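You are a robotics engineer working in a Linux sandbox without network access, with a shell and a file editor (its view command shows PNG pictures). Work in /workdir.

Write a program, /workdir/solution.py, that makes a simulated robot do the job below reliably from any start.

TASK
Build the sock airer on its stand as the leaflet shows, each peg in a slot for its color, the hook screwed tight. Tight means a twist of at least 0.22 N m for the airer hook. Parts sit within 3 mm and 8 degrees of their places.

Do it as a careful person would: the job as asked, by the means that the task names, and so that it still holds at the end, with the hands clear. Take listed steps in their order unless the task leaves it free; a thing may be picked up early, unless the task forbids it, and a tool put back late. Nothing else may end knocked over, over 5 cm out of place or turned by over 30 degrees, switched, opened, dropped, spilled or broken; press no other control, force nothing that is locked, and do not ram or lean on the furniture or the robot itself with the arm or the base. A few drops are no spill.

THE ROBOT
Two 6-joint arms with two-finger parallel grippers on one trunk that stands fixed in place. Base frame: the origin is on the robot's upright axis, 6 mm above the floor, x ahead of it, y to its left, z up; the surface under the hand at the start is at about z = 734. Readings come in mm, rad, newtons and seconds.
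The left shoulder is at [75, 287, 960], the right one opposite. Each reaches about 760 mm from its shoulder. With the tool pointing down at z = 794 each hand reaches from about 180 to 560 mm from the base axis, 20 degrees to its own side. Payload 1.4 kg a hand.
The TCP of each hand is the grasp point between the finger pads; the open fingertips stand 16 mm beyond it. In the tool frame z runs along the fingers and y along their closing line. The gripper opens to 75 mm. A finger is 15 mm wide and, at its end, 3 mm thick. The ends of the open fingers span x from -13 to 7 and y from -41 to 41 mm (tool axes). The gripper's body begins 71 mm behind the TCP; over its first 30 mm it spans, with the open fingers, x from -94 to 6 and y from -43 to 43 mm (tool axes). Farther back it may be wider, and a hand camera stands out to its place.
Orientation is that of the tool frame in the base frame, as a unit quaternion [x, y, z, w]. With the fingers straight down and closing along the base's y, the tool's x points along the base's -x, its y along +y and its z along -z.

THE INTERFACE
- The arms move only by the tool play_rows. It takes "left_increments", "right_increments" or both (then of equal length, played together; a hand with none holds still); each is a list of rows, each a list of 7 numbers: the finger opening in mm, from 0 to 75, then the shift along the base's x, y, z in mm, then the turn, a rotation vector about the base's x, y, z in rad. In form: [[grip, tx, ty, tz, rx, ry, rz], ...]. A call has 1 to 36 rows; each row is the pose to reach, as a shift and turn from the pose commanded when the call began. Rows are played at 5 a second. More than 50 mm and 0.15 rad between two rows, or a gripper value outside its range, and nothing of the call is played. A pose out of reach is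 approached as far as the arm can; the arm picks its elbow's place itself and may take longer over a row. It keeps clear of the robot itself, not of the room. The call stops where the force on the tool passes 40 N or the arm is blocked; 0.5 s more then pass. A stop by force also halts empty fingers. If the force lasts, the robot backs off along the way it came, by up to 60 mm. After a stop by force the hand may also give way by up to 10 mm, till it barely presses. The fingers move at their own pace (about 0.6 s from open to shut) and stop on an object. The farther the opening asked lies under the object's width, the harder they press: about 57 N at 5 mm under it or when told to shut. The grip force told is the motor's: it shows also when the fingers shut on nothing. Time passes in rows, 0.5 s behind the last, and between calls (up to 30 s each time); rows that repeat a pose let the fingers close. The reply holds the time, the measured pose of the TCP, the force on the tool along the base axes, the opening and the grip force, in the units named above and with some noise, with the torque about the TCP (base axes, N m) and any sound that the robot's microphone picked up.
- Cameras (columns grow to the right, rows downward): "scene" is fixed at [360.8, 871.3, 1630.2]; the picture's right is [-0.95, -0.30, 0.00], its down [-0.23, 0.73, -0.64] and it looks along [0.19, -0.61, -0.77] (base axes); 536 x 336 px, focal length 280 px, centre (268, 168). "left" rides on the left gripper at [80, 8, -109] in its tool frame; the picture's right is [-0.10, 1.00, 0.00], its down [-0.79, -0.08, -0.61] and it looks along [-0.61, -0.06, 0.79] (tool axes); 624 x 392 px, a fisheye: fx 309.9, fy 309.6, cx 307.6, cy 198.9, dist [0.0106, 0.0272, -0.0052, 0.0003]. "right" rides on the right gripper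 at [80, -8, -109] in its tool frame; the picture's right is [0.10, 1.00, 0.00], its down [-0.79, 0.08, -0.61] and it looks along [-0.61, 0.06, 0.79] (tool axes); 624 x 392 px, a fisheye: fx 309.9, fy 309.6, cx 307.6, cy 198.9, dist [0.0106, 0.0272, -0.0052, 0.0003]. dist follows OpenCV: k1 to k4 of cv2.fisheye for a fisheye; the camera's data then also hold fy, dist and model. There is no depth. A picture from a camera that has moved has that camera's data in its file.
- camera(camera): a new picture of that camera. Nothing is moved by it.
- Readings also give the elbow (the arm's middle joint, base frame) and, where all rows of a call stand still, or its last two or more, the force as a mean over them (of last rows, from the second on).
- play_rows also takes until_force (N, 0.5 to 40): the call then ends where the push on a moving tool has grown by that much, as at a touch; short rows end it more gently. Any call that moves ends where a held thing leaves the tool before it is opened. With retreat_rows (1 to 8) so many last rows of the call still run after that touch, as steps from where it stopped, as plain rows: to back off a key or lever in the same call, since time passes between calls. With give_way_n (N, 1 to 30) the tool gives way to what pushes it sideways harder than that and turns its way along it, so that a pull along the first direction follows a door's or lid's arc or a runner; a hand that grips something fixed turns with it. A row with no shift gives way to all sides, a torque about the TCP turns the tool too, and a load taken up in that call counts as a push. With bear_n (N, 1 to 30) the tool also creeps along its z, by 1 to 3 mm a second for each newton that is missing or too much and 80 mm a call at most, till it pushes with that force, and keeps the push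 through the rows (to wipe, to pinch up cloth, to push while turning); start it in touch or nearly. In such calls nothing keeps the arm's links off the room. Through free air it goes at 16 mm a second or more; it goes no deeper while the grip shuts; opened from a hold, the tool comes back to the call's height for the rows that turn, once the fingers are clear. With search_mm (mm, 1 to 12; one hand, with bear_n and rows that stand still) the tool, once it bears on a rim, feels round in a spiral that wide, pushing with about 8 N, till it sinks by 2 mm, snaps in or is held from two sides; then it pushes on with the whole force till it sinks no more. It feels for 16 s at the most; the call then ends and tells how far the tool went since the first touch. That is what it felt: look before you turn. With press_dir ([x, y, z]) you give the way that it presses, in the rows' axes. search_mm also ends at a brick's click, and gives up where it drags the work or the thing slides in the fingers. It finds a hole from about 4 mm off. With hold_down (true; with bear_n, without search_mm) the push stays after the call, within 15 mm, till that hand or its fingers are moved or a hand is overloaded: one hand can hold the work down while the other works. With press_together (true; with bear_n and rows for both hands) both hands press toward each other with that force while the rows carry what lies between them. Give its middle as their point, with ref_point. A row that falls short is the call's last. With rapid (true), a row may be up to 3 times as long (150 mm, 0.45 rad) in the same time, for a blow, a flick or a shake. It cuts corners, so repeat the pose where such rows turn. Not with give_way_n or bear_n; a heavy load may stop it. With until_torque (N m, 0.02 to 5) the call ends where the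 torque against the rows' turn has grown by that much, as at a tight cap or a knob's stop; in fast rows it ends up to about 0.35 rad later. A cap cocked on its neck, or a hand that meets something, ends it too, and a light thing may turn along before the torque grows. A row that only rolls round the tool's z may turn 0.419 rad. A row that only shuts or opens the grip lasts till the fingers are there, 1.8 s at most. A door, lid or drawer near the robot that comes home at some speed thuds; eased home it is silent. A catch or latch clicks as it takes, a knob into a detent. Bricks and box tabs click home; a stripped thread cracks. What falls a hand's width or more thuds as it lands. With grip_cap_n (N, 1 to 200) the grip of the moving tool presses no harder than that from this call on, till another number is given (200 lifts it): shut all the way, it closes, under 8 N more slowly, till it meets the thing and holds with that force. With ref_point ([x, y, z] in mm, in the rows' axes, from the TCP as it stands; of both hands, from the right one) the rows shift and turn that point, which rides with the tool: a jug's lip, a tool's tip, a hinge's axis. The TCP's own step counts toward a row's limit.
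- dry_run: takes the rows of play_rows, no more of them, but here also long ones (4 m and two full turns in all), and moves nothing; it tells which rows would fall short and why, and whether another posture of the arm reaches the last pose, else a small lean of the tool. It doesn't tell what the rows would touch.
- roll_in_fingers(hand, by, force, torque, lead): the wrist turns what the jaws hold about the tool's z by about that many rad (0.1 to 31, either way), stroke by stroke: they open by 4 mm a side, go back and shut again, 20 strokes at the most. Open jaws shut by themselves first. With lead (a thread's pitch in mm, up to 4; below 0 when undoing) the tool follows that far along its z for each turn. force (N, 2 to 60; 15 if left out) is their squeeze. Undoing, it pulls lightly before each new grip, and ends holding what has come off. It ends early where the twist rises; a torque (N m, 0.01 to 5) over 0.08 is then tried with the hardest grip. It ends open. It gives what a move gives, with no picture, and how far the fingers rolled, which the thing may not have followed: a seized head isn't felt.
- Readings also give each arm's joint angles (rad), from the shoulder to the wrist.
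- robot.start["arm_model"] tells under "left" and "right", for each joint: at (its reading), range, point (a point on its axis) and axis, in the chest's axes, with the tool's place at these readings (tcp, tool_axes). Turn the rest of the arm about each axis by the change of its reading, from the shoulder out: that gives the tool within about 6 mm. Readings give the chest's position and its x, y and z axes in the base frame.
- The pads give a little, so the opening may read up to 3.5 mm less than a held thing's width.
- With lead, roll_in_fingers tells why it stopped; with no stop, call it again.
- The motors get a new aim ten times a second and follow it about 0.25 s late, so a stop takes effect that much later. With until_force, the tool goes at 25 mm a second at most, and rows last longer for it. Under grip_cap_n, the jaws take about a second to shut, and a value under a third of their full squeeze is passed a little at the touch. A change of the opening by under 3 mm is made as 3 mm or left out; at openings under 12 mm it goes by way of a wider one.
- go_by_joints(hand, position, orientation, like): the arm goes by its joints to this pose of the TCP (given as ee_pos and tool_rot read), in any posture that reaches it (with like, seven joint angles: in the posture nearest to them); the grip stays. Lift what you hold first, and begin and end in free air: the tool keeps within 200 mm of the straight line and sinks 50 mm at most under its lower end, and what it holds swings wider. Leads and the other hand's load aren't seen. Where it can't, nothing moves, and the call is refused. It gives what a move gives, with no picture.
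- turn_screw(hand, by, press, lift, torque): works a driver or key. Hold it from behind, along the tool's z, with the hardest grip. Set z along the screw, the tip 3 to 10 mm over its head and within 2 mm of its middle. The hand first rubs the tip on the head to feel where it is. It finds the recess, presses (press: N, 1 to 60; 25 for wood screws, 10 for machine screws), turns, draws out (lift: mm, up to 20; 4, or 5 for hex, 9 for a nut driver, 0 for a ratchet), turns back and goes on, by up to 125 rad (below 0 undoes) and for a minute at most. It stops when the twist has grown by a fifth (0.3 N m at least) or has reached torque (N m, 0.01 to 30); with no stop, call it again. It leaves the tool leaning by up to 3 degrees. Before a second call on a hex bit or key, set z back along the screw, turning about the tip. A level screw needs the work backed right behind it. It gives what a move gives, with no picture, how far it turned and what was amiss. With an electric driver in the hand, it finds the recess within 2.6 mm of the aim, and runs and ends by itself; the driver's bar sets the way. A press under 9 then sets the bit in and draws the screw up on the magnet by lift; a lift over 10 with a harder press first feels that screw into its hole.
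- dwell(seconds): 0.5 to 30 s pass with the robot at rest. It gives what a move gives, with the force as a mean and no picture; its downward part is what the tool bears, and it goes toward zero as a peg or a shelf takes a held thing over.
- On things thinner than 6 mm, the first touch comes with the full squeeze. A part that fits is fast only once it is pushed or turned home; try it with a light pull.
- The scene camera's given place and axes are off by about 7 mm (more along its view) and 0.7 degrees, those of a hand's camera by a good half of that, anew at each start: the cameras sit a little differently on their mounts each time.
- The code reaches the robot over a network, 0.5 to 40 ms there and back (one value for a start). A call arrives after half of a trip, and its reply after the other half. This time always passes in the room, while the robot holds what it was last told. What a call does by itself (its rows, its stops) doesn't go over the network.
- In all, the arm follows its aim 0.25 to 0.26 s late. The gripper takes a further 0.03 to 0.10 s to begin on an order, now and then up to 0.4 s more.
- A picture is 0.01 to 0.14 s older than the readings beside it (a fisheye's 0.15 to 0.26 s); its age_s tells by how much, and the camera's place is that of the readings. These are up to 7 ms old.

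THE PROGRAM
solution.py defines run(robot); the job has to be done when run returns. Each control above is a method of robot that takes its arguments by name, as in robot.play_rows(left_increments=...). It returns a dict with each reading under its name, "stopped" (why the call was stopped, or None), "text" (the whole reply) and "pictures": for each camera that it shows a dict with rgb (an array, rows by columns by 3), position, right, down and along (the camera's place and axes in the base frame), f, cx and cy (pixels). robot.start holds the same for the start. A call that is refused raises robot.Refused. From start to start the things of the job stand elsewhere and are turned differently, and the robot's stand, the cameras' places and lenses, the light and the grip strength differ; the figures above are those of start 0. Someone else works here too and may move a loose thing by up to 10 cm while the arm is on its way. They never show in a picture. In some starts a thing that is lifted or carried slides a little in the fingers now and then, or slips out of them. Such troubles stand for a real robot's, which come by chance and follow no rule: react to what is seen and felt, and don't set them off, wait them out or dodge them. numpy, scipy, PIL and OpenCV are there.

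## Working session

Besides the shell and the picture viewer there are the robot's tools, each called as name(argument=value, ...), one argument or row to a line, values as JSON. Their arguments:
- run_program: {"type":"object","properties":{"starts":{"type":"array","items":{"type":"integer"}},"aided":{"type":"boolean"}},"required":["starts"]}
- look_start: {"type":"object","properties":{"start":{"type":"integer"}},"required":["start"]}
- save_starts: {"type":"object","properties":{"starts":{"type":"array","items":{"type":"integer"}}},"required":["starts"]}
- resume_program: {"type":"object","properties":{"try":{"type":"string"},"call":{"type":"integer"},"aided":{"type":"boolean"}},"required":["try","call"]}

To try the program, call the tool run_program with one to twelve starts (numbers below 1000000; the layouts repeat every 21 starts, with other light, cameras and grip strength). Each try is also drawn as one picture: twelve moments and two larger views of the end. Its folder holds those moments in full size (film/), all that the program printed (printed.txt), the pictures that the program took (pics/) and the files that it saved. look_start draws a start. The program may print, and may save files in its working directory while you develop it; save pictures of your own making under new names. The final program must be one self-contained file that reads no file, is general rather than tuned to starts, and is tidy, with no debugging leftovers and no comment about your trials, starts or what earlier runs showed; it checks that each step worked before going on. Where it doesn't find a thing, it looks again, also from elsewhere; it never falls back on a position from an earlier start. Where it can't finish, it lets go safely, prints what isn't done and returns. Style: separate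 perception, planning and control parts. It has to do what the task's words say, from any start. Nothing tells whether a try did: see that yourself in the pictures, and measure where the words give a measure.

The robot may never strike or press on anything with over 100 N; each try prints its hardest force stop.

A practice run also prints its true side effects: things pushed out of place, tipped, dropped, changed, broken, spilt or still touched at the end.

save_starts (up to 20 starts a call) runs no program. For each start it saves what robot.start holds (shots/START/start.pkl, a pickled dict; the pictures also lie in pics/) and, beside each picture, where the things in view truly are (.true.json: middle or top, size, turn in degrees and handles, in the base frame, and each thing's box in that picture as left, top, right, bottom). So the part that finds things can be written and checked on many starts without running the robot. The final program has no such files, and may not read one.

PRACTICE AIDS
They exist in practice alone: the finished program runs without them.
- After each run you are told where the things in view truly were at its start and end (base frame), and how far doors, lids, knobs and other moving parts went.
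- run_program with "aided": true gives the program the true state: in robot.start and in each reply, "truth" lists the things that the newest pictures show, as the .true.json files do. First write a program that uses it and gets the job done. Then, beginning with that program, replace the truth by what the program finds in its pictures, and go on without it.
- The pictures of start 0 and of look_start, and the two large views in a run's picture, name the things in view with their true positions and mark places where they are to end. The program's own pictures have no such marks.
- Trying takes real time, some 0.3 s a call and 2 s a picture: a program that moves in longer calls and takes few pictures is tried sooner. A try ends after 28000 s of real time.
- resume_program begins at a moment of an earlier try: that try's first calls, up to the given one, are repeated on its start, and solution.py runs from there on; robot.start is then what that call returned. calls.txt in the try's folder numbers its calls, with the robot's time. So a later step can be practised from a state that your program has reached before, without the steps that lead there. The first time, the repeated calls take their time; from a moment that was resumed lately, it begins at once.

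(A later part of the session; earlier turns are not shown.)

```bash
cd /workdir && cat src/d_pictures.py src/e_world.py
```

```text
# =============================================================================
# Perception 1: pictures, and the edges in them that a model of the scene predicts.
# =============================================================================

# Colours of top faces against a white table, by material.
COLOURS = np.array([(1.0, 1.0, 1.0), (0.98, 0.84, 0.52), (0.56, 0.37, 0.24), (0.40, 0.41, 0.47), (0.7, 0.7, 0.7),
                    (1.0, 0.88, 0.33), (0.26, 0.45, 0.80), (0.76, 0.22, 0.18), (0.36, 0.68, 0.43)])
GAMMA = 1.7
SIDE_SHADE = 0.68
LIGHTNESS_WEIGHT = 0.55


def features(rgb):
    """Log lightness, yellowness and redness."""
    r, g, b = np.moveaxis(np.maximum(rgb, 0) + 0.05, -1, 0)
    return np.stack([LIGHTNESS_WEIGHT * np.log((r + g + b) / 3), np.log((r + g) / (2 * b)), np.log(r / g)], -1)


class Lens:
    def __init__(self, data):
        self.f = np.array([data['f'], data.get('fy', data['f'])])
        self.centre = np.array([data['cx'], data['cy']])
        self.k = np.array(data['dist'])
        self.size = np.array(data['rgb'].shape[1::-1])

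    def bend(self, t):
        k, t2 = self.k, t * t
        return (t * (1 + t2 * (k[0] + t2 * (k[1] + t2 * (k[2] + t2 * k[3])))),
                1 + t2 * (3 * k[0] + t2 * (5 * k[1] + t2 * (7 * k[2] + 9 * t2 * k[3]))))

    def project(self, p):
        r = np.hypot(p[..., 0], p[..., 1]) + 1e-9
        return self.centre + self.f * p[..., :2] * (self.bend(np.arctan2(r, p[..., 2]))[0] / r)[..., None]

    def jacobian(self, p):
        """Pixels per mm along the camera's axes: (n, 2, 3)."""
        return np.stack([self.project(p + 0.05 * e) - self.project(p - 0.05 * e) for e in np.eye(3)], -1) * 10

    def rays(self, uv):
        xy = (np.asarray(uv, float) - self.centre) / self.f
        r = np.linalg.norm(xy, axis=-1) + 1e-9
        t = r.copy()
        for _ in range(5):
            value, slope = self.bend(t)
            t = t - (value - r) / slope
        return np.concatenate([xy * (np.sin(t) / r)[..., None], np.cos(t)[..., None]], -1)


def cast(solids, origin, rays):
    """First hits of rays on (shape, pose, scale) solids: distance, material, how far the face looks up."""
    depth = np.full(len(rays), np.inf)
    material = np.full(len(rays), TABLE)
    up = np.ones(len(rays))
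    for shape, t, scale in solids:
        o = (origin - t[:3, 3]) @ t[:3, :3] / scale
        d = rays @ t[:3, :3] / scale + 1e-12
        a, b = (shape.low - o) / d, (shape.high - o) / d
        near = np.flatnonzero(np.maximum(np.minimum(a, b).max(1), 0) < np.maximum(a, b).min(1))
        if not len(near):
            continue
        normals = shape.planes[..., :3]
        rate = np.einsum('skc,nc->nsk', normals, d[near]) + 1e-12
        crossing = -(normals @ o + shape.planes[..., 3]) / rate
        entries = np.where(rate < 0, crossing, -np.inf)
        enter = entries.max(2)
        enter[(enter > np.where(rate > 0, crossing, np.inf).min(2)) | (enter < 0)] = np.inf
        rows, piece = np.arange(len(near)), enter.argmin(1)
        closer = enter[rows, piece] < depth[near]
        rows, piece, near = rows[closer], piece[closer], near[closer]
        depth[near], material[near] = enter[rows, piece], shape.material[piece]
        up[near] = np.abs(normals[piece, entries[rows, piece].argmax(1)] @ t[2, :3])
    return depth, material, up


@dataclass
class Edges:
    """Edge samples of one body in one picture. Point and tangent are in the body's frame."""
    point: np.ndarray
    tangent: np.ndarray
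    pixel: np.ndarray
    normal: np.ndarray
    rounding: np.ndarray
    contrast: np.ndarray

    def pick(self, keep):
        return Edges(*(values[keep] for values in vars(self).values()))


class Picture:
    def __init__(self, data, mount, gap):
        self.lens = Lens(data)
        rgb = data['rgb'].astype(np.float32)
        self.mask_gripper(mount, gap)
        some = rgb[::4, ::4][self.free[::4, ::4]]
        paleness = some.min(1)
        low, high = np.percentile(paleness, (65, 95))
        self.rgb = rgb / np.median(some[(paleness >= low) & (paleness <= high)], axis=0).astype(np.float32)
        self.light = self.rgb ** GAMMA
        self.features = features(cv2.GaussianBlur(self.rgb, (0, 0), 0.6)).astype(np.float32)

    def mask_gripper(self, mount, gap, margin=2):
        width, height = self.lens.size
        hidden = np.zeros((height, width), np.uint8)
        rail = self.lens.project(apply(inv(mount), np.linspace((8, -64, -59), (8, 64, -59), 12)))
        outlines = [self.lens.project(apply(inv(mount), finger_outline(side, gap))) for side in (-1, 1)]
        for outline in outlines + [np.r_[rail, [(rail[-1, 0], height), (rail[0, 0], height)]]]:
            cv2.fillPoly(hidden, [outline.round().astype(np.int32)], 1)
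        v, u = np.mgrid[:height, :width]
        in_lens = np.hypot(u - self.lens.centre[0], v - self.lens.centre[1]) < 1.12 * self.lens.f[0]
        self.free = in_lens & (cv2.dilate(hidden, np.ones((2 * margin + 1,) * 2, np.uint8)) == 0)

    def is_free(self, uv):
        inside = np.all((uv > 2) & (uv < self.lens.size - 3), axis=-1)
        u, v = np.moveaxis(np.where(inside[..., None], uv, 0).round().astype(int), -1, 0)
        return inside & self.free[v, u]

    @staticmethod
    def sample(image, uv):
        return cv2.remap(image, uv.astype(np.float32), None, cv2.INTER_LINEAR, borderMode=cv2.BORDER_REPLICATE)

    def predict_edges(self, camera, solid, solids):
        """The edges of a body that show from this camera pose, with the contrast to expect across them."""
        shape, t, scale = solid
        e = shape.edges
        to_camera = inv(camera) @ t
        p = apply(to_camera, e[:, :3] * scale)
        tangent, face_a, face_b = (e[:, k:k + 3] @ to_camera[:3, :3].T for k in (3, 6, 9))
        view = unit(p)
        front_a, front_b = -(face_a * view).sum(1), -(face_b * view).sum(1)
        is_hole, radius = e[:, 12] < 0, np.maximum(e[:, 12], 0)
        crease = (front_a > 0) & (front_b > 0)
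        keep = np.where(is_hole, front_a > 0.25, np.maximum(front_a, front_b) > 0.02) & ~(crease & (radius > 0))
        keep &= (view[:, 2] > 0.3) & (np.abs((tangent * view).sum(1)) < 0.97) & self.is_free(self.lens.project(p))
        index = np.flatnonzero(keep)
        p, tangent, face_a, face_b, view, is_hole, radius = (
            v[index] for v in (p, tangent, face_a, face_b, view, is_hole, radius))
        across = unit(np.cross(tangent, view))
        across *= np.where((across * (face_a + face_b)).sum(1) < 0, -1, 1)[:, None]
        jacobian = self.lens.jacobian(p)
        along = unit(np.einsum('nij,nj->ni', jacobian, tangent))
        normal = np.c_[-along[:, 1], along[:, 0]]
        gain = np.einsum('ni,nij,nj->n', normal, jacobian, across)
        normal *= np.sign(gain)[:, None]
        rounding = np.abs(gain) * radius * scale
        pixel = self.lens.project(p) + normal * rounding[:, None]

        distance = np.linalg.norm(p, axis=1)
        offsets = np.stack([-1.6 - 0.5 * rounding, 1.6 + 0.5 * rounding, 0 * rounding - 0.05], 1)
        rays = self.lens.rays(pixel[:, None] + offsets[..., None] * normal[:, None]).reshape(-1, 3)
        depth, material, up = (v.reshape(-1, 3) for v in cast(solids, camera[:3, 3], rays @ camera[:3, :3].T))
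        colour = COLOURS[material[:, :2]] * (SIDE_SHADE + (1 - SIDE_SHADE) * up[:, :2])[..., None]
        contrast = features(colour[:, 1]) - features(colour[:, 0])
        inward = np.sign(np.einsum('ni,nij,nj->n', normal, jacobian, face_b))
        contrast[is_hole] = np.outer(inward[is_hole], (-0.4, 0, 0))
        seen = (depth[:, 2] > distance - 2.5 - 3 * radius) & (depth[:, :2].min(1) > distance - 14)
        seen &= (material[:, :2] != STEEL).all(1) & (material[:, :2] == e[index, 13:14]).any(1)
        seen &= np.linalg.norm(contrast, axis=1) > 0.1
        return Edges(e[index, :3], e[index, 3:6], pixel, normal, rounding, contrast).pick(seen)

    def find_edges(self, edges, reach):
        """Moves each predicted edge onto the best step of the expected kind within `reach` pixels."""
        if not len(edges.point):
            return edges
        steps = np.arange(-2 * int(reach + 3.5), 2 * int(reach + 3.5) + 1) / 2
        uv = edges.pixel[:, None] + steps[:, None] * edges.normal[:, None]
        size = np.linalg.norm(edges.contrast, axis=1)
        profile = np.einsum('nkc,nc->nk', self.sample(self.features, uv), edges.contrast / size[:, None])
        rise = np.zeros_like(profile)
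        rise[:, 2:-2] = (profile[:, 4:] - profile[:, :-4]) / size[:, None]
        peak = (rise >= np.roll(rise, 1, 1)) & (rise > np.roll(rise, -1, 1)) & (rise > 0.22) & (np.abs(steps) <= reach)
        score = np.where(peak & self.is_free(uv), np.minimum(rise, 0.8) * np.exp(-0.7 * (steps / reach) ** 2), 0)
        best = score.argmax(1)
        found = score.max(1) > 0
        edges, offset = edges.pick(found), steps[best[found]]
        if not len(offset):
            return edges
        near = np.arange(-4, 5) / 2
        for _ in range(2):
            rgb = self.sample(self.light, edges.pixel[:, None] + (offset[:, None] + near)[..., None] * edges.normal[:, None])
            step = rgb[:, -2:].mean(1) - rgb[:, :2].mean(1)
            slope = np.maximum(np.einsum('nkc,nc->nk', np.diff(rgb, axis=1), step), 0) ** 2 + 1e-12
            offset = offset + slope @ (near[1:] - 0.25) / slope.sum(1)
        edges.pixel = edges.pixel + offset[:, None] * edges.normal
        return edges


# =============================================================================
# Perception 2: one Kalman filter over the arms' errors, the kit's scale and every body's pose.
# =============================================================================

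PIXEL_SIGMA = 0.5
FULL_WEIGHT_EDGES = 40


def sigmas(x, y, z, roll, pitch, yaw):
    return np.array([x, y, z, roll * DEG, pitch * DEG, yaw * DEG])


@dataclass(eq=False)
class Body:
    """A thing whose pose is kept relative to its parent: the table (None), another body or an arm."""
    name: str
    shape: Shape
    block: slice
    parent: object = None
    local: np.ndarray = None
    sigma: np.ndarray = None

    @property
    def root(self):
        return self.parent.root if isinstance(self.parent, Body) else self


@dataclass
class Posture:
    """What an arm reads, and the way each joint last went."""
    q: np.ndarray
    last_way: np.ndarray
    gap: float


@dataclass
class View:
    arm: Arm
    posture: Posture
    picture: Picture
    support: dict = field(default_factory=dict)


class World:
    SCALE, HEIGHT = 2 * len(ERROR_SIGMA), 2 * len(ERROR_SIGMA) + 1

    def __init__(self, start, table_guess):
        n = len(ERROR_SIGMA)
        self.arms = {side: Arm(start, side) for side in HANDS}
        self.blocks = {self.arms[side]: slice(k * n, (k + 1) * n) for k, side in enumerate(HANDS)}
        self.postures, self.last_seen_from = {}, {}
        self.bodies = []
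        self.sigma = np.r_[ERROR_SIGMA, ERROR_SIGMA, 0.06, 10.0]
        self.cov = np.diag(self.sigma ** 2)
        self.set_state(np.r_[np.zeros(2 * n), 1.0, table_guess])

    def set_state(self, x):
        self.x = x
        self.scale, self.table = x[self.SCALE], x[self.HEIGHT]
        for arm, block in self.blocks.items():
            arm.errors = x[block]

    # ----- bodies

    def declare(self, name, shape):
        """A body that has no place yet."""
        body = Body(name, shape, slice(len(self.x), len(self.x) + 6))
        self.set_state(np.r_[self.x, np.zeros(6)])
        self.cov = np.pad(self.cov, (0, 6))
        return body

    def attach(self, body, parent, local, sigma):
        """Gives a body a new place, forgetting what was known of the old one."""
        body.parent, body.local, body.sigma = parent, np.array(local), sigma
        self.cov[body.block] = 0
        self.cov[:, body.block] = 0
        self.loosen(body, sigma)
        if body not in self.bodies:
            self.bodies.append(body)

    def loosen(self, body, sigma):
        self.cov[body.block, body.block] += np.diag(sigma ** 2)

    def lose(self, body):
        if body in self.bodies:
            self.bodies.remove(body)

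    def local_pose(self, body):
        d = self.x[body.block]
        return body.local @ pose(d[:3], rot(d[3:]))

    def sized(self, t):
        return pose(t[:3, 3] * self.scale, t[:3, :3])

    def tool(self, arm):
        posture = self.postures[arm]
        return arm.true_tool(posture.q, posture.last_way)

    def pose_of(self, body):
        return self.placed(body.parent, self.local_pose(body))

    def local_to(self, parent, t):
        """A pose in the world as one relative to a parent."""
        if parent is None:
            return shifted(t, -Z * self.table)
        if isinstance(parent, Arm):
            return inv(self.tool(parent)) @ t
        t = inv(self.pose_of(parent)) @ t
        return pose(t[:3, 3] / self.scale, t[:3, :3])

    def placed(self, parent, local):
        if parent is None:
            return shifted(local, Z * self.table)
        if isinstance(parent, Arm):
            return self.tool(parent) @ local
        return self.pose_of(parent) @ self.sized(local)

    def solid(self, body):
        return body.shape, self.pose_of(body), self.scale

    def camera(self, view):
        return view.arm.true_tool(view.posture.q, view.posture.last_way) @ view.arm.mount()

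    # ----- how things move with the state: rows are a twist about the world's origin, and growth

    @staticmethod
    def twist_at(point):
        return np.block([[np.eye(3), skew(point)], [np.zeros((3, 3)), np.eye(3)]])

    def arm_motion(self, arm, posture, with_mount):
        def place(errors):
            t = arm.true_tool(posture.q, posture.last_way, errors)
            return t @ arm.mount(errors) if with_mount else t

        here = place(arm.errors)
        steps = place(arm.errors + 1e-5 * np.eye(len(ERROR_SIGMA)))
        spin = steps[:, :3, :3] @ here[:3, :3].T
        motion = np.zeros((7, len(self.x)))
        motion[:6, self.blocks[arm]] = self.twist_at(here[:3, 3]) @ np.c_[
            steps[:, :3, 3] - here[:3, 3], spin[:, 2, 1], spin[:, 0, 2], spin[:, 1, 0]].T * 1e5
        return motion

    def body_motion(self, body, tool_motions):
        t = self.pose_of(body)
        if isinstance(body.parent, Body):
            motion = self.body_motion(body.parent, tool_motions)
        else:
            motion = np.zeros((7, len(self.x)))
            if body.parent is None:
                motion[2, self.HEIGHT] = 1
            else:
                if body.parent not in tool_motions:
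                    tool_motions[body.parent] = self.arm_motion(body.parent, self.postures[body.parent], False)
                motion += tool_motions[body.parent]
            motion[:3, self.SCALE], motion[6, self.SCALE] = -t[:3, 3] / self.scale, 1 / self.scale
        motion[:6, body.block] = self.twist_at(t[:3, 3]) @ np.kron(np.eye(2), t[:3, :3])
        return motion

    def relative_motions(self, view, bodies):
        camera, tools = self.arm_motion(view.arm, view.posture, True), {}
        return {body: self.body_motion(body, tools) - camera for body in bodies}

    # ----- measuring

    def arrive(self, view):
        """What an arm's error model doesn't explain changes as the arm goes elsewhere."""
        before = self.last_seen_from.get(view.arm)
        self.last_seen_from[view.arm] = view.posture.q
        if before is not None:
            distance = norm(view.posture.q - before)
            kept = math.exp(-distance / 0.6 - min(0.08, 40 * distance))
            block = np.arange(len(self.x))[self.blocks[view.arm]][DRIFT]
            self.x[block] *= kept
            self.cov[block] *= kept
            self.cov[:, block] *= kept
            self.cov[block, block] += (1 - kept ** 2) * ERROR_SIGMA[DRIFT] ** 2

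    def doubt(self, arm):
        """Allows for an error of the arm that its model doesn't foresee."""
        block = np.arange(len(self.x))[self.blocks[arm]][DRIFT]
        self.cov[block, block] += 30 * ERROR_SIGMA[DRIFT] ** 2

    def uncertainty(self, arm, q):
        """How far the tool may be from where it is thought to be in this posture."""
        motion = self.twist_at(-arm.fk(q)[:3, 3]) @ self.arm_motion(arm, Posture(q, 0, 0), False)[:6]
        return math.sqrt(np.trace(motion[:3] @ self.cov @ motion[:3].T))

    def residuals(self, view, body, edges):
        """How far found edges lie from the model's, and how that goes with the body's motion."""
        camera, lens = self.camera(view), view.picture.lens
        points = apply(self.pose_of(body), edges.point * self.scale)
        seen = apply(inv(camera), points)
        miss = ((edges.pixel - lens.project(seen)) * edges.normal).sum(1) - edges.rounding
        gain = np.einsum('ni,nij->nj', edges.normal, lens.jacobian(seen)) @ camera[:3, :3].T
        return miss, np.c_[gain, np.cross(points, gain), (points * gain).sum(1)]

    def solve(self, view, matches, prior, spreads):
        """Moves the state to the best fit of prior and edges; returns the information in the edges."""
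        motions = self.relative_motions(view, matches)
        information = np.zeros_like(self.cov)
        for spread in spreads:
            information, pull = np.zeros_like(self.cov), np.zeros(len(self.x))
            for body, edges in matches.items():
                miss, gain = self.residuals(view, body, edges)
                weight = 1 / (1 + (miss / (2 * spread)) ** 2) ** 2
                weight *= min(1, FULL_WEIGHT_EDGES / (weight.sum() + 1e-9)) / spread ** 2
                used = np.flatnonzero(np.any(motions[body], axis=0))
                rows = gain @ motions[body][:, used]
                information[np.ix_(used, used)] += rows.T @ (rows * weight[:, None])
                pull[used] += rows.T @ (weight * miss)
            self.move_to_best(prior, information, pull)
        return information

    def move_to_best(self, prior, information, pull):
        pull = pull + information @ (self.x - prior)
        self.set_state(prior + self.cov @ np.linalg.solve(np.eye(len(prior)) + information @ self.cov, pull))

    def commit(self, information):
        cov = np.linalg.solve(np.eye(len(self.x)) + self.cov @ information, self.cov)
        self.cov = (cov + cov.T) / 2
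        for body in self.bodies:
            body.local = self.local_pose(body)
            self.x[body.block] = 0

    def fit_points(self, view, body, points, pixels, spread):
        """Fits points of a body, in its own frame, to where they show."""
        n, prior = len(points), self.x.copy()
        edges = Edges(np.tile(points, (2, 1)), np.zeros((2 * n, 3)), np.tile(pixels, (2, 1)), np.repeat(np.eye(2), n, 0),
                      np.zeros(2 * n), np.zeros((2 * n, 3)))
        for factor in (30, 8, 2, 1):
            information = self.solve(view, {body: edges}, prior, [factor * spread])
        self.commit(information)

    def fit_fingers(self, view):
        """Finds how the camera sits on the gripper from the outline of the open fingers."""
        picture, arm, prior = view.picture, view.arm, self.x.copy()
        outlines = [finger_outline(side, view.posture.gap)[4:-11] for side in (-1, 1)]
        points = np.concatenate([(outline[1:] + outline[:-1]) / 2 for outline in outlines])
        steps = np.concatenate([side * np.diff(outline, axis=0) for side, outline in zip((-1, 1), outlines)])
        block = np.arange(len(prior))[self.blocks[arm]][MOUNT]
        picture.free = np.ones_like(picture.free)
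        for reach in (20, 12, 6, 3, 2):
            mount = arm.mount()
            pixel = picture.lens.project(apply(inv(mount), points))
            along = unit(picture.lens.project(apply(inv(mount), points + 0.1 * steps)) - pixel)
            edges = picture.find_edges(Edges(points, steps, pixel, along[:, ::-1] * (1, -1), np.zeros(len(points)),
                                             np.tile((0.6, 0, 0), (len(points), 1))), reach)
            seen = apply(inv(mount), edges.point)
            miss = ((edges.pixel - picture.lens.project(seen)) * edges.normal).sum(1)
            gain = -np.einsum('ni,nij->nj', edges.normal, picture.lens.jacobian(seen)) @ mount[:3, :3].T
            rows = np.zeros((len(miss), len(prior)))
            rows[:, block] = np.c_[gain, np.cross(edges.point - mount[:3, 3], gain)]
            weight = 0.2 / (1 + (miss / (reach / 2)) ** 2) ** 2
            information = rows.T @ (rows * weight[:, None])
            self.move_to_best(prior, information, rows.T @ (weight * miss))
        self.commit(information)
        picture.mask_gripper(arm.mount(), view.posture.gap)

    def fit(self, view, bodies=None, reaches=(7, 3.5, 2)):
        """Fits the model's edges to a picture. A body that doesn't show as expected is left out."""
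        bodies = list(self.bodies if bodies is None else bodies)
        prior, picture = self.x.copy(), view.picture
        while True:
            for reach in reaches:
                camera, solids = self.camera(view), {body: self.solid(body) for body in self.bodies}
                expected = {body: picture.predict_edges(camera, solids[body], solids.values()) for body in bodies}
                expected = {body: edges for body, edges in expected.items() if len(edges.point) >= 6}
                matches = {body: picture.find_edges(edges, reach) for body, edges in expected.items()}
                information = self.solve(view, matches, prior, [max(PIXEL_SIGMA, reach / k) for k in (2.5, 4, 7)])
            for body, edges in matches.items():
                view.support[body] = Support.of(expected[body], edges.pick(np.abs(self.residuals(view, body, edges)[0]) < 1.2))
            bodies = [body for body in matches if view.support[body].share > 0.4]
            if len(bodies) == len(matches):
                return self.commit(information)
            self.set_state(prior.copy())

    def save(self):
        return self.x.copy(), self.cov.copy(), [(body, body.parent, body.local) for body in self.bodies]

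    def restore(self, saved):
        x, cov, places = saved
        self.set_state(x.copy())
        self.cov = cov.copy()
        self.bodies = [body for body, _, _ in places]
        for body, parent, local in places:
            body.parent, body.local = parent, local

    def start_over(self):
        """Keeps the estimates as starting values but forgets how sure they were."""
        sigma = np.r_[self.sigma, np.zeros(len(self.x) - len(self.sigma))]
        for body in self.bodies:
            sigma[body.block] = body.sigma
        self.cov = np.diag(sigma ** 2)

    def anchor(self, body):
        """Pins the frame to the table and to a body that doesn't move."""
        information = np.zeros_like(self.cov)
        for k, sigma in ((self.HEIGHT, 0.01), (body.block.start, 0.01), (body.block.start + 1, 0.01), (body.block.start + 5, 1e-4)):
            information[k, k] = sigma ** -2
        self.commit(information)


@dataclass
class Support:
    """How many edges of a body should show in a picture, and what share of them does; also for its crosswise edges alone."""
    count: int = 0
    share: float = 0.0
    cross_count: int = 0
    cross_share: float = 0.0

    @staticmethod
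    def of(expected, found):
        cross, cross_found = (int((np.abs(edges.tangent[:, 0]) < 0.7).sum()) for edges in (expected, found))
        return Support(len(expected.point), len(found.point) / len(expected.point), cross, cross_found / max(cross, 1))

    @staticmethod
    def pooled(supports):
        count, cross = sum(s.count for s in supports), sum(s.cross_count for s in supports)
        return Support(count, sum(s.count * s.share for s in supports) / max(count, 1),
                       cross, sum(s.cross_count * s.cross_share for s in supports) / max(cross, 1))

    @property
    def good(self):
        return self.share > 0.55 and (self.cross_share > 0.45 or self.cross_count < 5)
```

```bash
cd /workdir && cat src/g_space.py src/h_grasps.py src/j_control.py
```

```text
# =============================================================================
# Planning 1: free space, ways through it, and places to look from.
# =============================================================================

TRUNK = pose((-20, 0, 700)), np.array([150.0, 400.0, 230.0])
FAR = 60.0


def shape_balls(shape, scale):
    """Points along the edges of a shape's bounds, as balls."""
    points = []
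    for lo, hi in shape.bounds:
        longest = np.argmax(hi - lo)
        points += itertools.product(*(np.linspace(lo[k], hi[k], 2 + int((hi[k] - lo[k]) / 14) * (k == longest)) for k in range(3)))
    return np.c_[np.array(points) * scale, np.zeros(len(points))]


def carried(balls, t):
    return np.c_[apply(t, balls[:, :3]), balls[:, 3]]


class Space:
    """The table and boxes on it. Solids are (shape, pose, scale)."""

    def __init__(self, floor, solids, fixtures=(TRUNK,)):
        boxes = [*fixtures] + [(t @ pose(scale * (lo + hi) / 2), scale * (hi - lo) / 2)
                               for shape, t, scale in solids for lo, hi in shape.bounds]
        self.floor = floor
        self.frames, self.halves = np.array([inv(t) for t, _ in boxes]), np.array([half for _, half in boxes])

    def box_distances(self, points, near=slice(None)):
        frames = self.frames[near]
        local = (points @ frames[:, :3, :3].reshape(-1, 3).T).reshape(len(points), -1, 3) + frames[:, :3, 3]
        beyond = np.abs(local) - self.halves[near]
        return np.sqrt((np.maximum(beyond, 0) ** 2).sum(2)) + np.minimum(beyond.max(2), 0)

    def clearance(self, t, balls, floor=True):
        """The least distance of balls that ride with each pose from anything, up to FAR."""
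        middle = (balls[:, :3].min(0) + balls[:, :3].max(0)) / 2
        size = (np.linalg.norm(balls[:, :3] - middle, axis=1) + balls[:, 3]).max()
        result = []
        for one in np.reshape(t, (-1, 4, 4)):
            points = apply(one, balls[:, :3])
            lowest = (points[:, 2] - balls[:, 3]).min()
            least = min(FAR, lowest - self.floor if floor else FAR)
            near = self.box_distances(apply(one, middle[None]))[0] < size + FAR
            if near.any():
                least = min(least, (self.box_distances(points, near).min(1) - balls[:, 3]).min())
            result.append(least)
        return np.reshape(result, np.shape(t)[:-2])


def joint_line(arm, waypoints, length=32.0, turn=0.11):
    """Postures along straight lines in joint space, in steps of at most this length and turn; without the first."""
    path = []
    for a, b in zip(waypoints[:-1], waypoints[1:]):
        t = arm.fk(np.linspace(a, b, 9))
        spin = np.arccos(np.clip((np.einsum('nij,nij->n', t[1:, :3, :3], t[:-1, :3, :3]) - 1) / 2, -1, 1))
        steps = 8 * max(np.linalg.norm(np.diff(t[:, :3, 3], axis=0), axis=1).max() / length, spin.max() / turn)
        path.append(np.linspace(a, b, max(1, math.ceil(steps)) + 1)[1:])
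    return np.concatenate(path)


def find_way(arm, start, goal, space, balls):
    """Waypoints from one posture to another that keep clear, by raising the arm as far as needed."""
    ends = space.clearance(arm.true_tool(np.array([start, goal])), balls)
    places = arm.fk(np.array([start, goal]))[:, :3, 3]

    def raised(q, height, back):
        t = arm.fk(q)
        inward = unit((arm.foot - t[:3, 3]) * (1, 1, 0))
        for extra in range(0, 130, 10):
            via = arm.ik(shifted(t, Z * height + inward * (back + extra)))
            if via[2] > min(q[2], 0.55):
                break
        return np.clip(via, arm.low + 0.03, arm.high - 0.03)

    best = (-np.inf, None)
    for top, back in ((None, 0), (25, 0), (60, 0), (100, 20), (150, 40), (100, 110), (210, 60)):
        waypoints = [start, goal]
        if top is not None:
            waypoints[1:1] = [raised(q, places[:, 2].max() + top - place[2], back) for q, place in zip((start, goal), places)]
        path = joint_line(arm, waypoints, 16, 0.08)
        away = np.linalg.norm(arm.fk(path)[:, None, :3, 3] - places, axis=2)
        needed = np.minimum(24, (np.minimum(ends, 24) - 4 + 0.2 * away).min(1))
        spare = (space.clearance(arm.true_tool(path), balls) - needed).min()
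        if spare > best[0]:
            best = spare, waypoints
        if spare >= 0:
            break
    return best[1] if best[0] > -10 else None


def posture_at(arm, azimuth, radius, height, pitch, roll=0.0):
    """The posture with the tool leaning outward at this place; azimuth is toward the arm's own side."""
    heading = rot(Z * arm.sign * azimuth)
    t = pose(arm.foot + heading @ (radius, 0, height), heading @ rot(-Y * pitch) @ rot(Z * roll) @ DOWN)
    return np.clip(arm.ik(t), arm.low + 0.1, arm.high - 0.1)


def viewpoints(arm, lens, point, distance, roll=None, least_elbow=0.6):
    """Postures that show a point ahead of the fingers, the steepest and nearest first."""
    rolls = np.arange(-105, 106, 35) * DEG if roll is None else [roll]
    pitch, lean, spin, away = grid(np.arange(-10, 56, 8) * DEG, np.arange(-24, 25, 12) * DEG, rolls, distance * np.array([1, 1.15, 1.35, 1.6, 2]))
    heading = math.atan2(*(point - arm.foot)[1::-1])
    r = turns(2, heading) @ turns(1, -pitch) @ turns(0, lean) @ turns(2, spin) @ DOWN
    mount = arm.mount()
    sight = r @ (mount[:3, :3] @ lens.rays(lens.centre - (0, 0.27 * lens.f[1])))
    q = arm.readings_for(poses(point - sight * away[:, None] - r @ mount[:3, 3], r))
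    cost = away / distance + 2.5 * (1 + sight[:, 2]) + 0.15 * np.abs(spin) + 0.3 * np.abs(lean)
    return q[[k for k in np.argsort(cost) if arm.slack(q[k]) > 0.1 and q[k, 2] > least_elbow]]
# =============================================================================
# Planning 2: ways to hold a part, and which of them take it from where it is to where it belongs.
# =============================================================================

JAW_PLAY, HOVER = 12.0, 22.0
TIP_REACH, TIP_HALF_WIDTH = 15.5, 6.0
REGRASP_COST, MOST_LEGS = 3.0, 3


@dataclass
class Grasps:
    """Tool poses in the part's frame, what speaks against each, and the part's width between the pads."""
    tools: np.ndarray
    costs: np.ndarray
    width: float

    @staticmethod
    def pinch(points, closings, up, tilts, room, width):
        """Pinches at these points, with the tool tilted about the closing line and its tips at most `room` under the point."""
        tools, costs = [], []
        for (point, cost), closing, side, tilt in itertools.product(points, closings, (1, -1), np.asarray(tilts) * DEG):
            y = side * unit(closing - up * (closing @ up))
            r = np.c_[np.cross(y, -up), y, -up] @ rot(Y * tilt)
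            back = max(3.0, TIP_REACH + (TIP_HALF_WIDTH * abs(math.sin(tilt)) - room) / math.cos(tilt))
            tools.append(pose(point - back * r[:, 2], r))
            costs.append(cost + 0.8 * (tilt + 10 * DEG) ** 2)
        return Grasps(np.array(tools), np.array(costs), width)

    def pick(self, keep):
        return Grasps(self.tools[keep], self.costs[keep], self.width)


def grasps_for(shape, scale, up):
    """How a part can be pinched while this direction of its frame points up."""
    tilts = range(-56, 57, 4)
    if shape is HOOK:
        points = [(scale * Z * KNOB_HEIGHT / 2, 0)]
        if up[2] > 0.8:
            closings = ring(1, 0, 36)[6:13]
            grasps = Grasps.pinch(points, closings, Z, tilts, scale * KNOB_HEIGHT / 2 - 2, 1.95 * scale * KNOB_RADIUS)
        else:
            grasps = Grasps.pinch(points, [np.cross(up, Z)], up, tilts, scale * KNOB_RADIUS - 5, 1.95 * scale * KNOB_RADIUS)
    elif shape in PEGS.values():
        points = [(scale * Z * CAP[2] / 2, 0)]
        across = int(abs(up[1]) < 0.7)
        room = CAP[2 if up[2] > 0.7 else 1 - across] * scale / 2 - 2.5
        grasps = Grasps.pinch(points, [np.eye(3)[across]], up, tilts, room, CAP[across] * scale)
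    else:
        half, height = shape.bounds[0, 1, 0] - 9, shape.bounds[0, 1, 2]
        points = [(scale * np.array([x, 0, height / 2]), (x / 110) ** 2) for x in np.linspace(-half, half, 2 * round(half / 14) + 1)]
        grasps = Grasps.pinch(points, [Y], Z * np.sign(up[2]), range(-56, 57, 7), scale * height / 2 - 2, scale * STRIP_WIDTH)
    alone = Space(-np.inf, [(shape, np.eye(4), scale)], fixtures=())
    return grasps.pick(alone.clearance(grasps.tools, gripper_balls(grasps.width + JAW_PLAY)) > 1.5)


@dataclass(eq=False)
class Station:
    """Where a part is taken or put down: its pose on a parent (None: the table), and how deep pins or a slot guide it."""
    parent: object
    local: np.ndarray
    place: np.ndarray
    depth: float = 0.0
    cost: float = 0.0
    play: float = JAW_PLAY
    body: Body = None

    @property
    def lift(self):
        return self.depth + HOVER


@dataclass
class Leg:
    arm: Arm
    grasp: np.ndarray
    width: float
    source: Station
    goal: Station


def reach_costs(arm, tools, lifts):
    """What speaks against working at these tool poses and straight above them; infinite out of reach."""
    cost = 0
    for share in (0, 1):
        q = arm.readings_for(shifted(tools, share * lifts[..., None] * Z))
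        slack = arm.slack(q)
        wrist = np.linalg.norm((arm.chain(q)[..., 3, :] - arm.foot)[..., :2], axis=-1)
        strain = 2 * np.maximum(0, 0.9 - q[..., 2]) + 3 * np.maximum(0, 0.25 - slack) + 0.3 * (q[..., 4] - math.pi / 2) ** 2
        cost = np.maximum(cost, np.where((slack > 0.05) & (wrist > 170), strain, np.inf))
    return cost


def plan_route(arms, grasps, space, sources, goals, stops=(), later_space=None):
    """The cheapest chain of legs from a source to a goal by way of stops, and its cost.

    With a later space, the part has to go to a stop first, and all but its first pick-up has to fit into that space.
    """
    if not goals or not len(grasps.tools):
        return np.inf, None
    stations = [*sources, *goals, *stops]
    places, lifts, fees = (np.array([getattr(station, k) for station in stations]) for k in ('place', 'lift', 'cost'))
    tools = places[:, None] @ grasps.tools
    table = np.concatenate([reach_costs(arm, tools, lifts[:, None]) + grasps.costs / 2 for arm in arms], 1) + fees[:, None]
    first, last, between = np.split(np.arange(len(stations)), [len(sources), len(sources) + len(goals)])
    count, checked = len(grasps.tools), set()

    def check(station, grasp):
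        checked.add((station, grasp))
        balls, around = gripper_balls(grasps.width + stations[station].play), space if station in first else later_space or space
        tool, tips = tools[station, grasp], balls[:, 2] > 8
        room = around.clearance(np.array([shifted(tool, Z * lifts[station] * share) for share in (0, 0.5, 1)]), balls[~tips]).min()
        free = min(room, around.clearance(tool, balls[tips]) + 1) > 2
        table[station, grasp::count] += 0.12 * max(0, 10 - room) if free else np.inf

    while True:
        rows, arrived, trail, best = first, np.zeros(len(first)), [], (np.inf, None)
        for _ in range(MOST_LEGS):
            options = arrived[:, None] + table[rows]
            holding = options.min(0)
            origin = rows[options.argmin(0)]
            ends = holding + table[last]
            if ends.min() < best[0] and (trail or not later_space):
                goal, way = np.unravel_index(ends.argmin(), ends.shape)
                legs = [(origin[way], way, last[goal])]
                for earlier_origin, ways in trail[::-1]:
                    stop = legs[0][0]
                    legs.insert(0, (earlier_origin[ways[stop - between[0]]], ways[stop - between[0]], stop))
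                best = ends.min(), legs
            if not len(between) or best[0] < holding.min() + REGRASP_COST:
                break
            options = holding + table[between]
            trail.append((origin, options.argmin(1)))
            rows, arrived = between, options.min(1) + REGRASP_COST
        if best[1] is None:
            return np.inf, None
        open_points = {(station, way % count) for a, way, b in best[1] for station in (a, b)} - checked
        if not open_points:
            return best[0], [Leg(arms[way // count], grasps.tools[way % count], grasps.width, stations[a], stations[b])
                             for a, way, b in best[1]]
        for station, grasp in open_points:
            check(station, grasp)


def free_places(top, room, balls, attitudes, near, count):
    """Poses for a part on the table, picked from all over the cells that have room; with each, the room it leaves."""
    rng = np.random.default_rng(0)
    cells = np.argwhere(room > 30)
    if not len(cells):
        return []
    centres = top.xy[tuple(cells[rng.integers(len(cells), size=60 * count)].T)]
    places = (poses(np.c_[centres, np.zeros(len(centres))], turns(2, rng.uniform(0, 2 * math.pi, len(centres))))
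              @ np.array(attitudes)[rng.integers(len(attitudes), size=len(centres))])
    points = np.einsum('nij,kj->nki', places[:, :2, :3], balls[:, :3]) + places[:, None, :2, 3]
    left = room[top.cells(points @ (1, 1j))].min(1)
    order = np.argsort(np.linalg.norm(centres - near[:2], axis=1) * rng.uniform(0.1, 1, len(centres)) + 1e6 * (left < 18))
    return [(places[k], left[k]) for k in order[:count] if left[k] >= 18]
# =============================================================================
# Control: one hand's moves, on soft joints with friction.
# =============================================================================

MOST_ROWS = 36


class Trouble(Exception):
    """A step that didn't work out."""


class Hand:
    def __init__(self, robot, world, side):
        self.robot, self.world, self.side, self.arm = robot, world, side, world.arms[side]
        self.reply, self.grip = robot.start, FULL_GAP
        self.view = self.held = self.held_width = None
        self.aim = self.arm.joints_from(robot.start)
        world.postures[self.arm] = Posture(self.aim, np.zeros(6), robot.start[side + '_finger_gap'])
        data = robot.start['pictures'][side]
        axes = Rotation.from_matrix(np.array([data['right'], data['down'], data['along']]).T).as_matrix()
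        self.arm.camera_mount = inv(self.arm.fk(self.aim)) @ pose(data['position'], axes)
        self.lens = Lens(data)

    @property
    def q(self):
        return self.world.postures[self.arm].q

    @property
    def gap(self):
        return self.world.postures[self.arm].gap

    @property
    def tool(self):
        return self.world.tool(self.arm)

    def look(self):
        data = self.robot.camera(camera=self.side)['pictures'][self.side]
        return View(self.arm, self.world.postures[self.arm], Picture(data, self.arm.mount(), self.gap))

    def play(self, aims, **options):
        """Plays rows that command these postures. Returns why they were cut short, or None."""
        for first in range(0, len(aims), MOST_ROWS):
            part, here = aims[first:first + MOST_ROWS], self.arm.fk(self.aim)
            rows = [[float(self.grip), *difference(t, here).tolist()] for t in self.arm.fk(part)]
            self.reply = self.robot.play_rows(**{self.side + '_increments': rows}, **options)
            before, q = self.world.postures[self.arm], self.arm.joints_from(self.reply)
            last_way = before.last_way
            for step in (np.diff(part, axis=0) if np.abs(q - before.q).max() > 0.05 and len(part) > 1 else [q - before.q]):
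                last_way = np.clip(last_way + step / 0.0015, -1, 1)
            self.world.postures[self.arm] = Posture(q, last_way, self.reply[self.side + '_finger_gap'])
            trouble = self.reply['stopped'] or ('short' if 'out of reach' in self.reply['text'] else None)
            self.aim = q if trouble else part[-1]
            if trouble:
                return trouble
        return None

    def travel(self, waypoints):
        path = joint_line(self.arm, [self.aim, *waypoints[1:]])
        return self.play(np.r_[path[:-1], np.linspace(path[-2] if len(path) > 1 else self.aim, path[-1], 6)[[3, 5]]])

    def set_grip(self, gap, **options):
        self.grip = float(np.clip(gap, 0, FULL_GAP))
        return self.play(np.array([self.aim] * 3), **options)

    def exerted(self, components):
        """The force or twist that best explains by how much the command leads, friction included."""
        leads = self.arm.jacobian(self.q)[components] / STIFFNESS / FRICTION_LEAD
        return np.linalg.lstsq(leads.T, (self.aim - self.q) / FRICTION_LEAD, rcond=None)[0]

    @property
    def push(self):
        return -self.exerted([0, 1, 2])[2]

    @property
    def twist(self):
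        return self.exerted([0, 1, 2, 5])[3]

    def line_to(self, tool, step):
        d = difference(tool, self.tool)
        rows = max(1, math.ceil(max(norm(d[:3]) / step, norm(d[3:]) / 0.08)))
        return [nudged(self.tool, d * (k + 1) / rows) for k in range(rows)]

    def glide(self, tools, push=0.0, twist=0.0, **options):
        """Moves through these true poses, pushing down so hard and allowing for the joints' friction."""
        q = self.arm.readings_for(np.array([self.tool, *tools]))
        q += self.q - q[0]
        leads = [self.arm.lead_for(one, -push * Z, twist) for one in q[1:]] + FRICTION_LEAD * np.tanh(np.diff(q, axis=0) / 0.004)
        return self.play_smoothly(q[1:] + leads, **options)

    def play_smoothly(self, aims, **options):
        aims = np.clip(aims, self.arm.low, self.arm.high)
        return self.play(np.r_[joint_line(self.arm, [self.aim, aims[0]], 12, 0.08), aims[1:]], **options)

    def move_to(self, tool, push=0.0, step=10.0):
        return self.glide(self.line_to(tool, step), push)

    def press(self, push):
        """Pushes straight down where the tool is, and no longer to any side."""
        return self.glide([self.tool], push)

    def nudge(self, d, step=10.0):
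        """Shifts and turns the command, which goes on leading as it does."""
        q = self.arm.readings_for(np.array([self.tool, *self.line_to(nudged(self.tool, d), step)]))
        return self.play_smoothly(self.aim + q[1:] - q[0])

    def settle(self, tool, tolerance=0.5, tries=7):
        """Works the tool up to a pose against the joints' friction. Tells whether it got there."""
        for attempt in range(tries + 1):
            d = difference(tool, self.tool)
            if max(norm(d[:2]), abs(d[2]) / 2.5, 100 * norm(d[3:])) < tolerance * (1 + attempt / 10):
                return True
            if attempt == tries or (attempt and norm(self.exerted([0, 1, 2])) > 6):
                break
            self.nudge(d * (1 if norm(d[:3]) > 5 else 0.6))
        return norm(d[:3]) < 2.5

    def lower(self, tool, guided, push):
        """Goes down toward a pose until it stops, steering as long as it is higher than `guided`. Returns the height left."""
        for _ in range(20):
            d = difference(tool, self.tool)
            if self.push > 3.0 or d[2] > 0:
                self.press(push)
                if difference(tool, self.tool)[2] - d[2] < 1 or d[2] > -1.5:
                    break
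                self.press(1.5)
            elif -d[2] > guided - 2:
                self.nudge(np.r_[0.5 * d[:2], -3.5, 0.5 * d[3:]])
            else:
                self.nudge(np.r_[0, 0, max(d[2] - 4, -14), 0, 0, 0], 5)
        return self.tool[2, 3] - tool[2, 3]

    def feel_for_hole(self):
        self.play(np.array([self.aim] * 3), bear_n=7, search_mm=4, press_dir=[0, 0, -1])
        self.aim = self.q + self.arm.lead_for(self.q, -np.array(self.reply.get(self.side + '_mean force', self.reply[self.side + '_ft_force'])))
```

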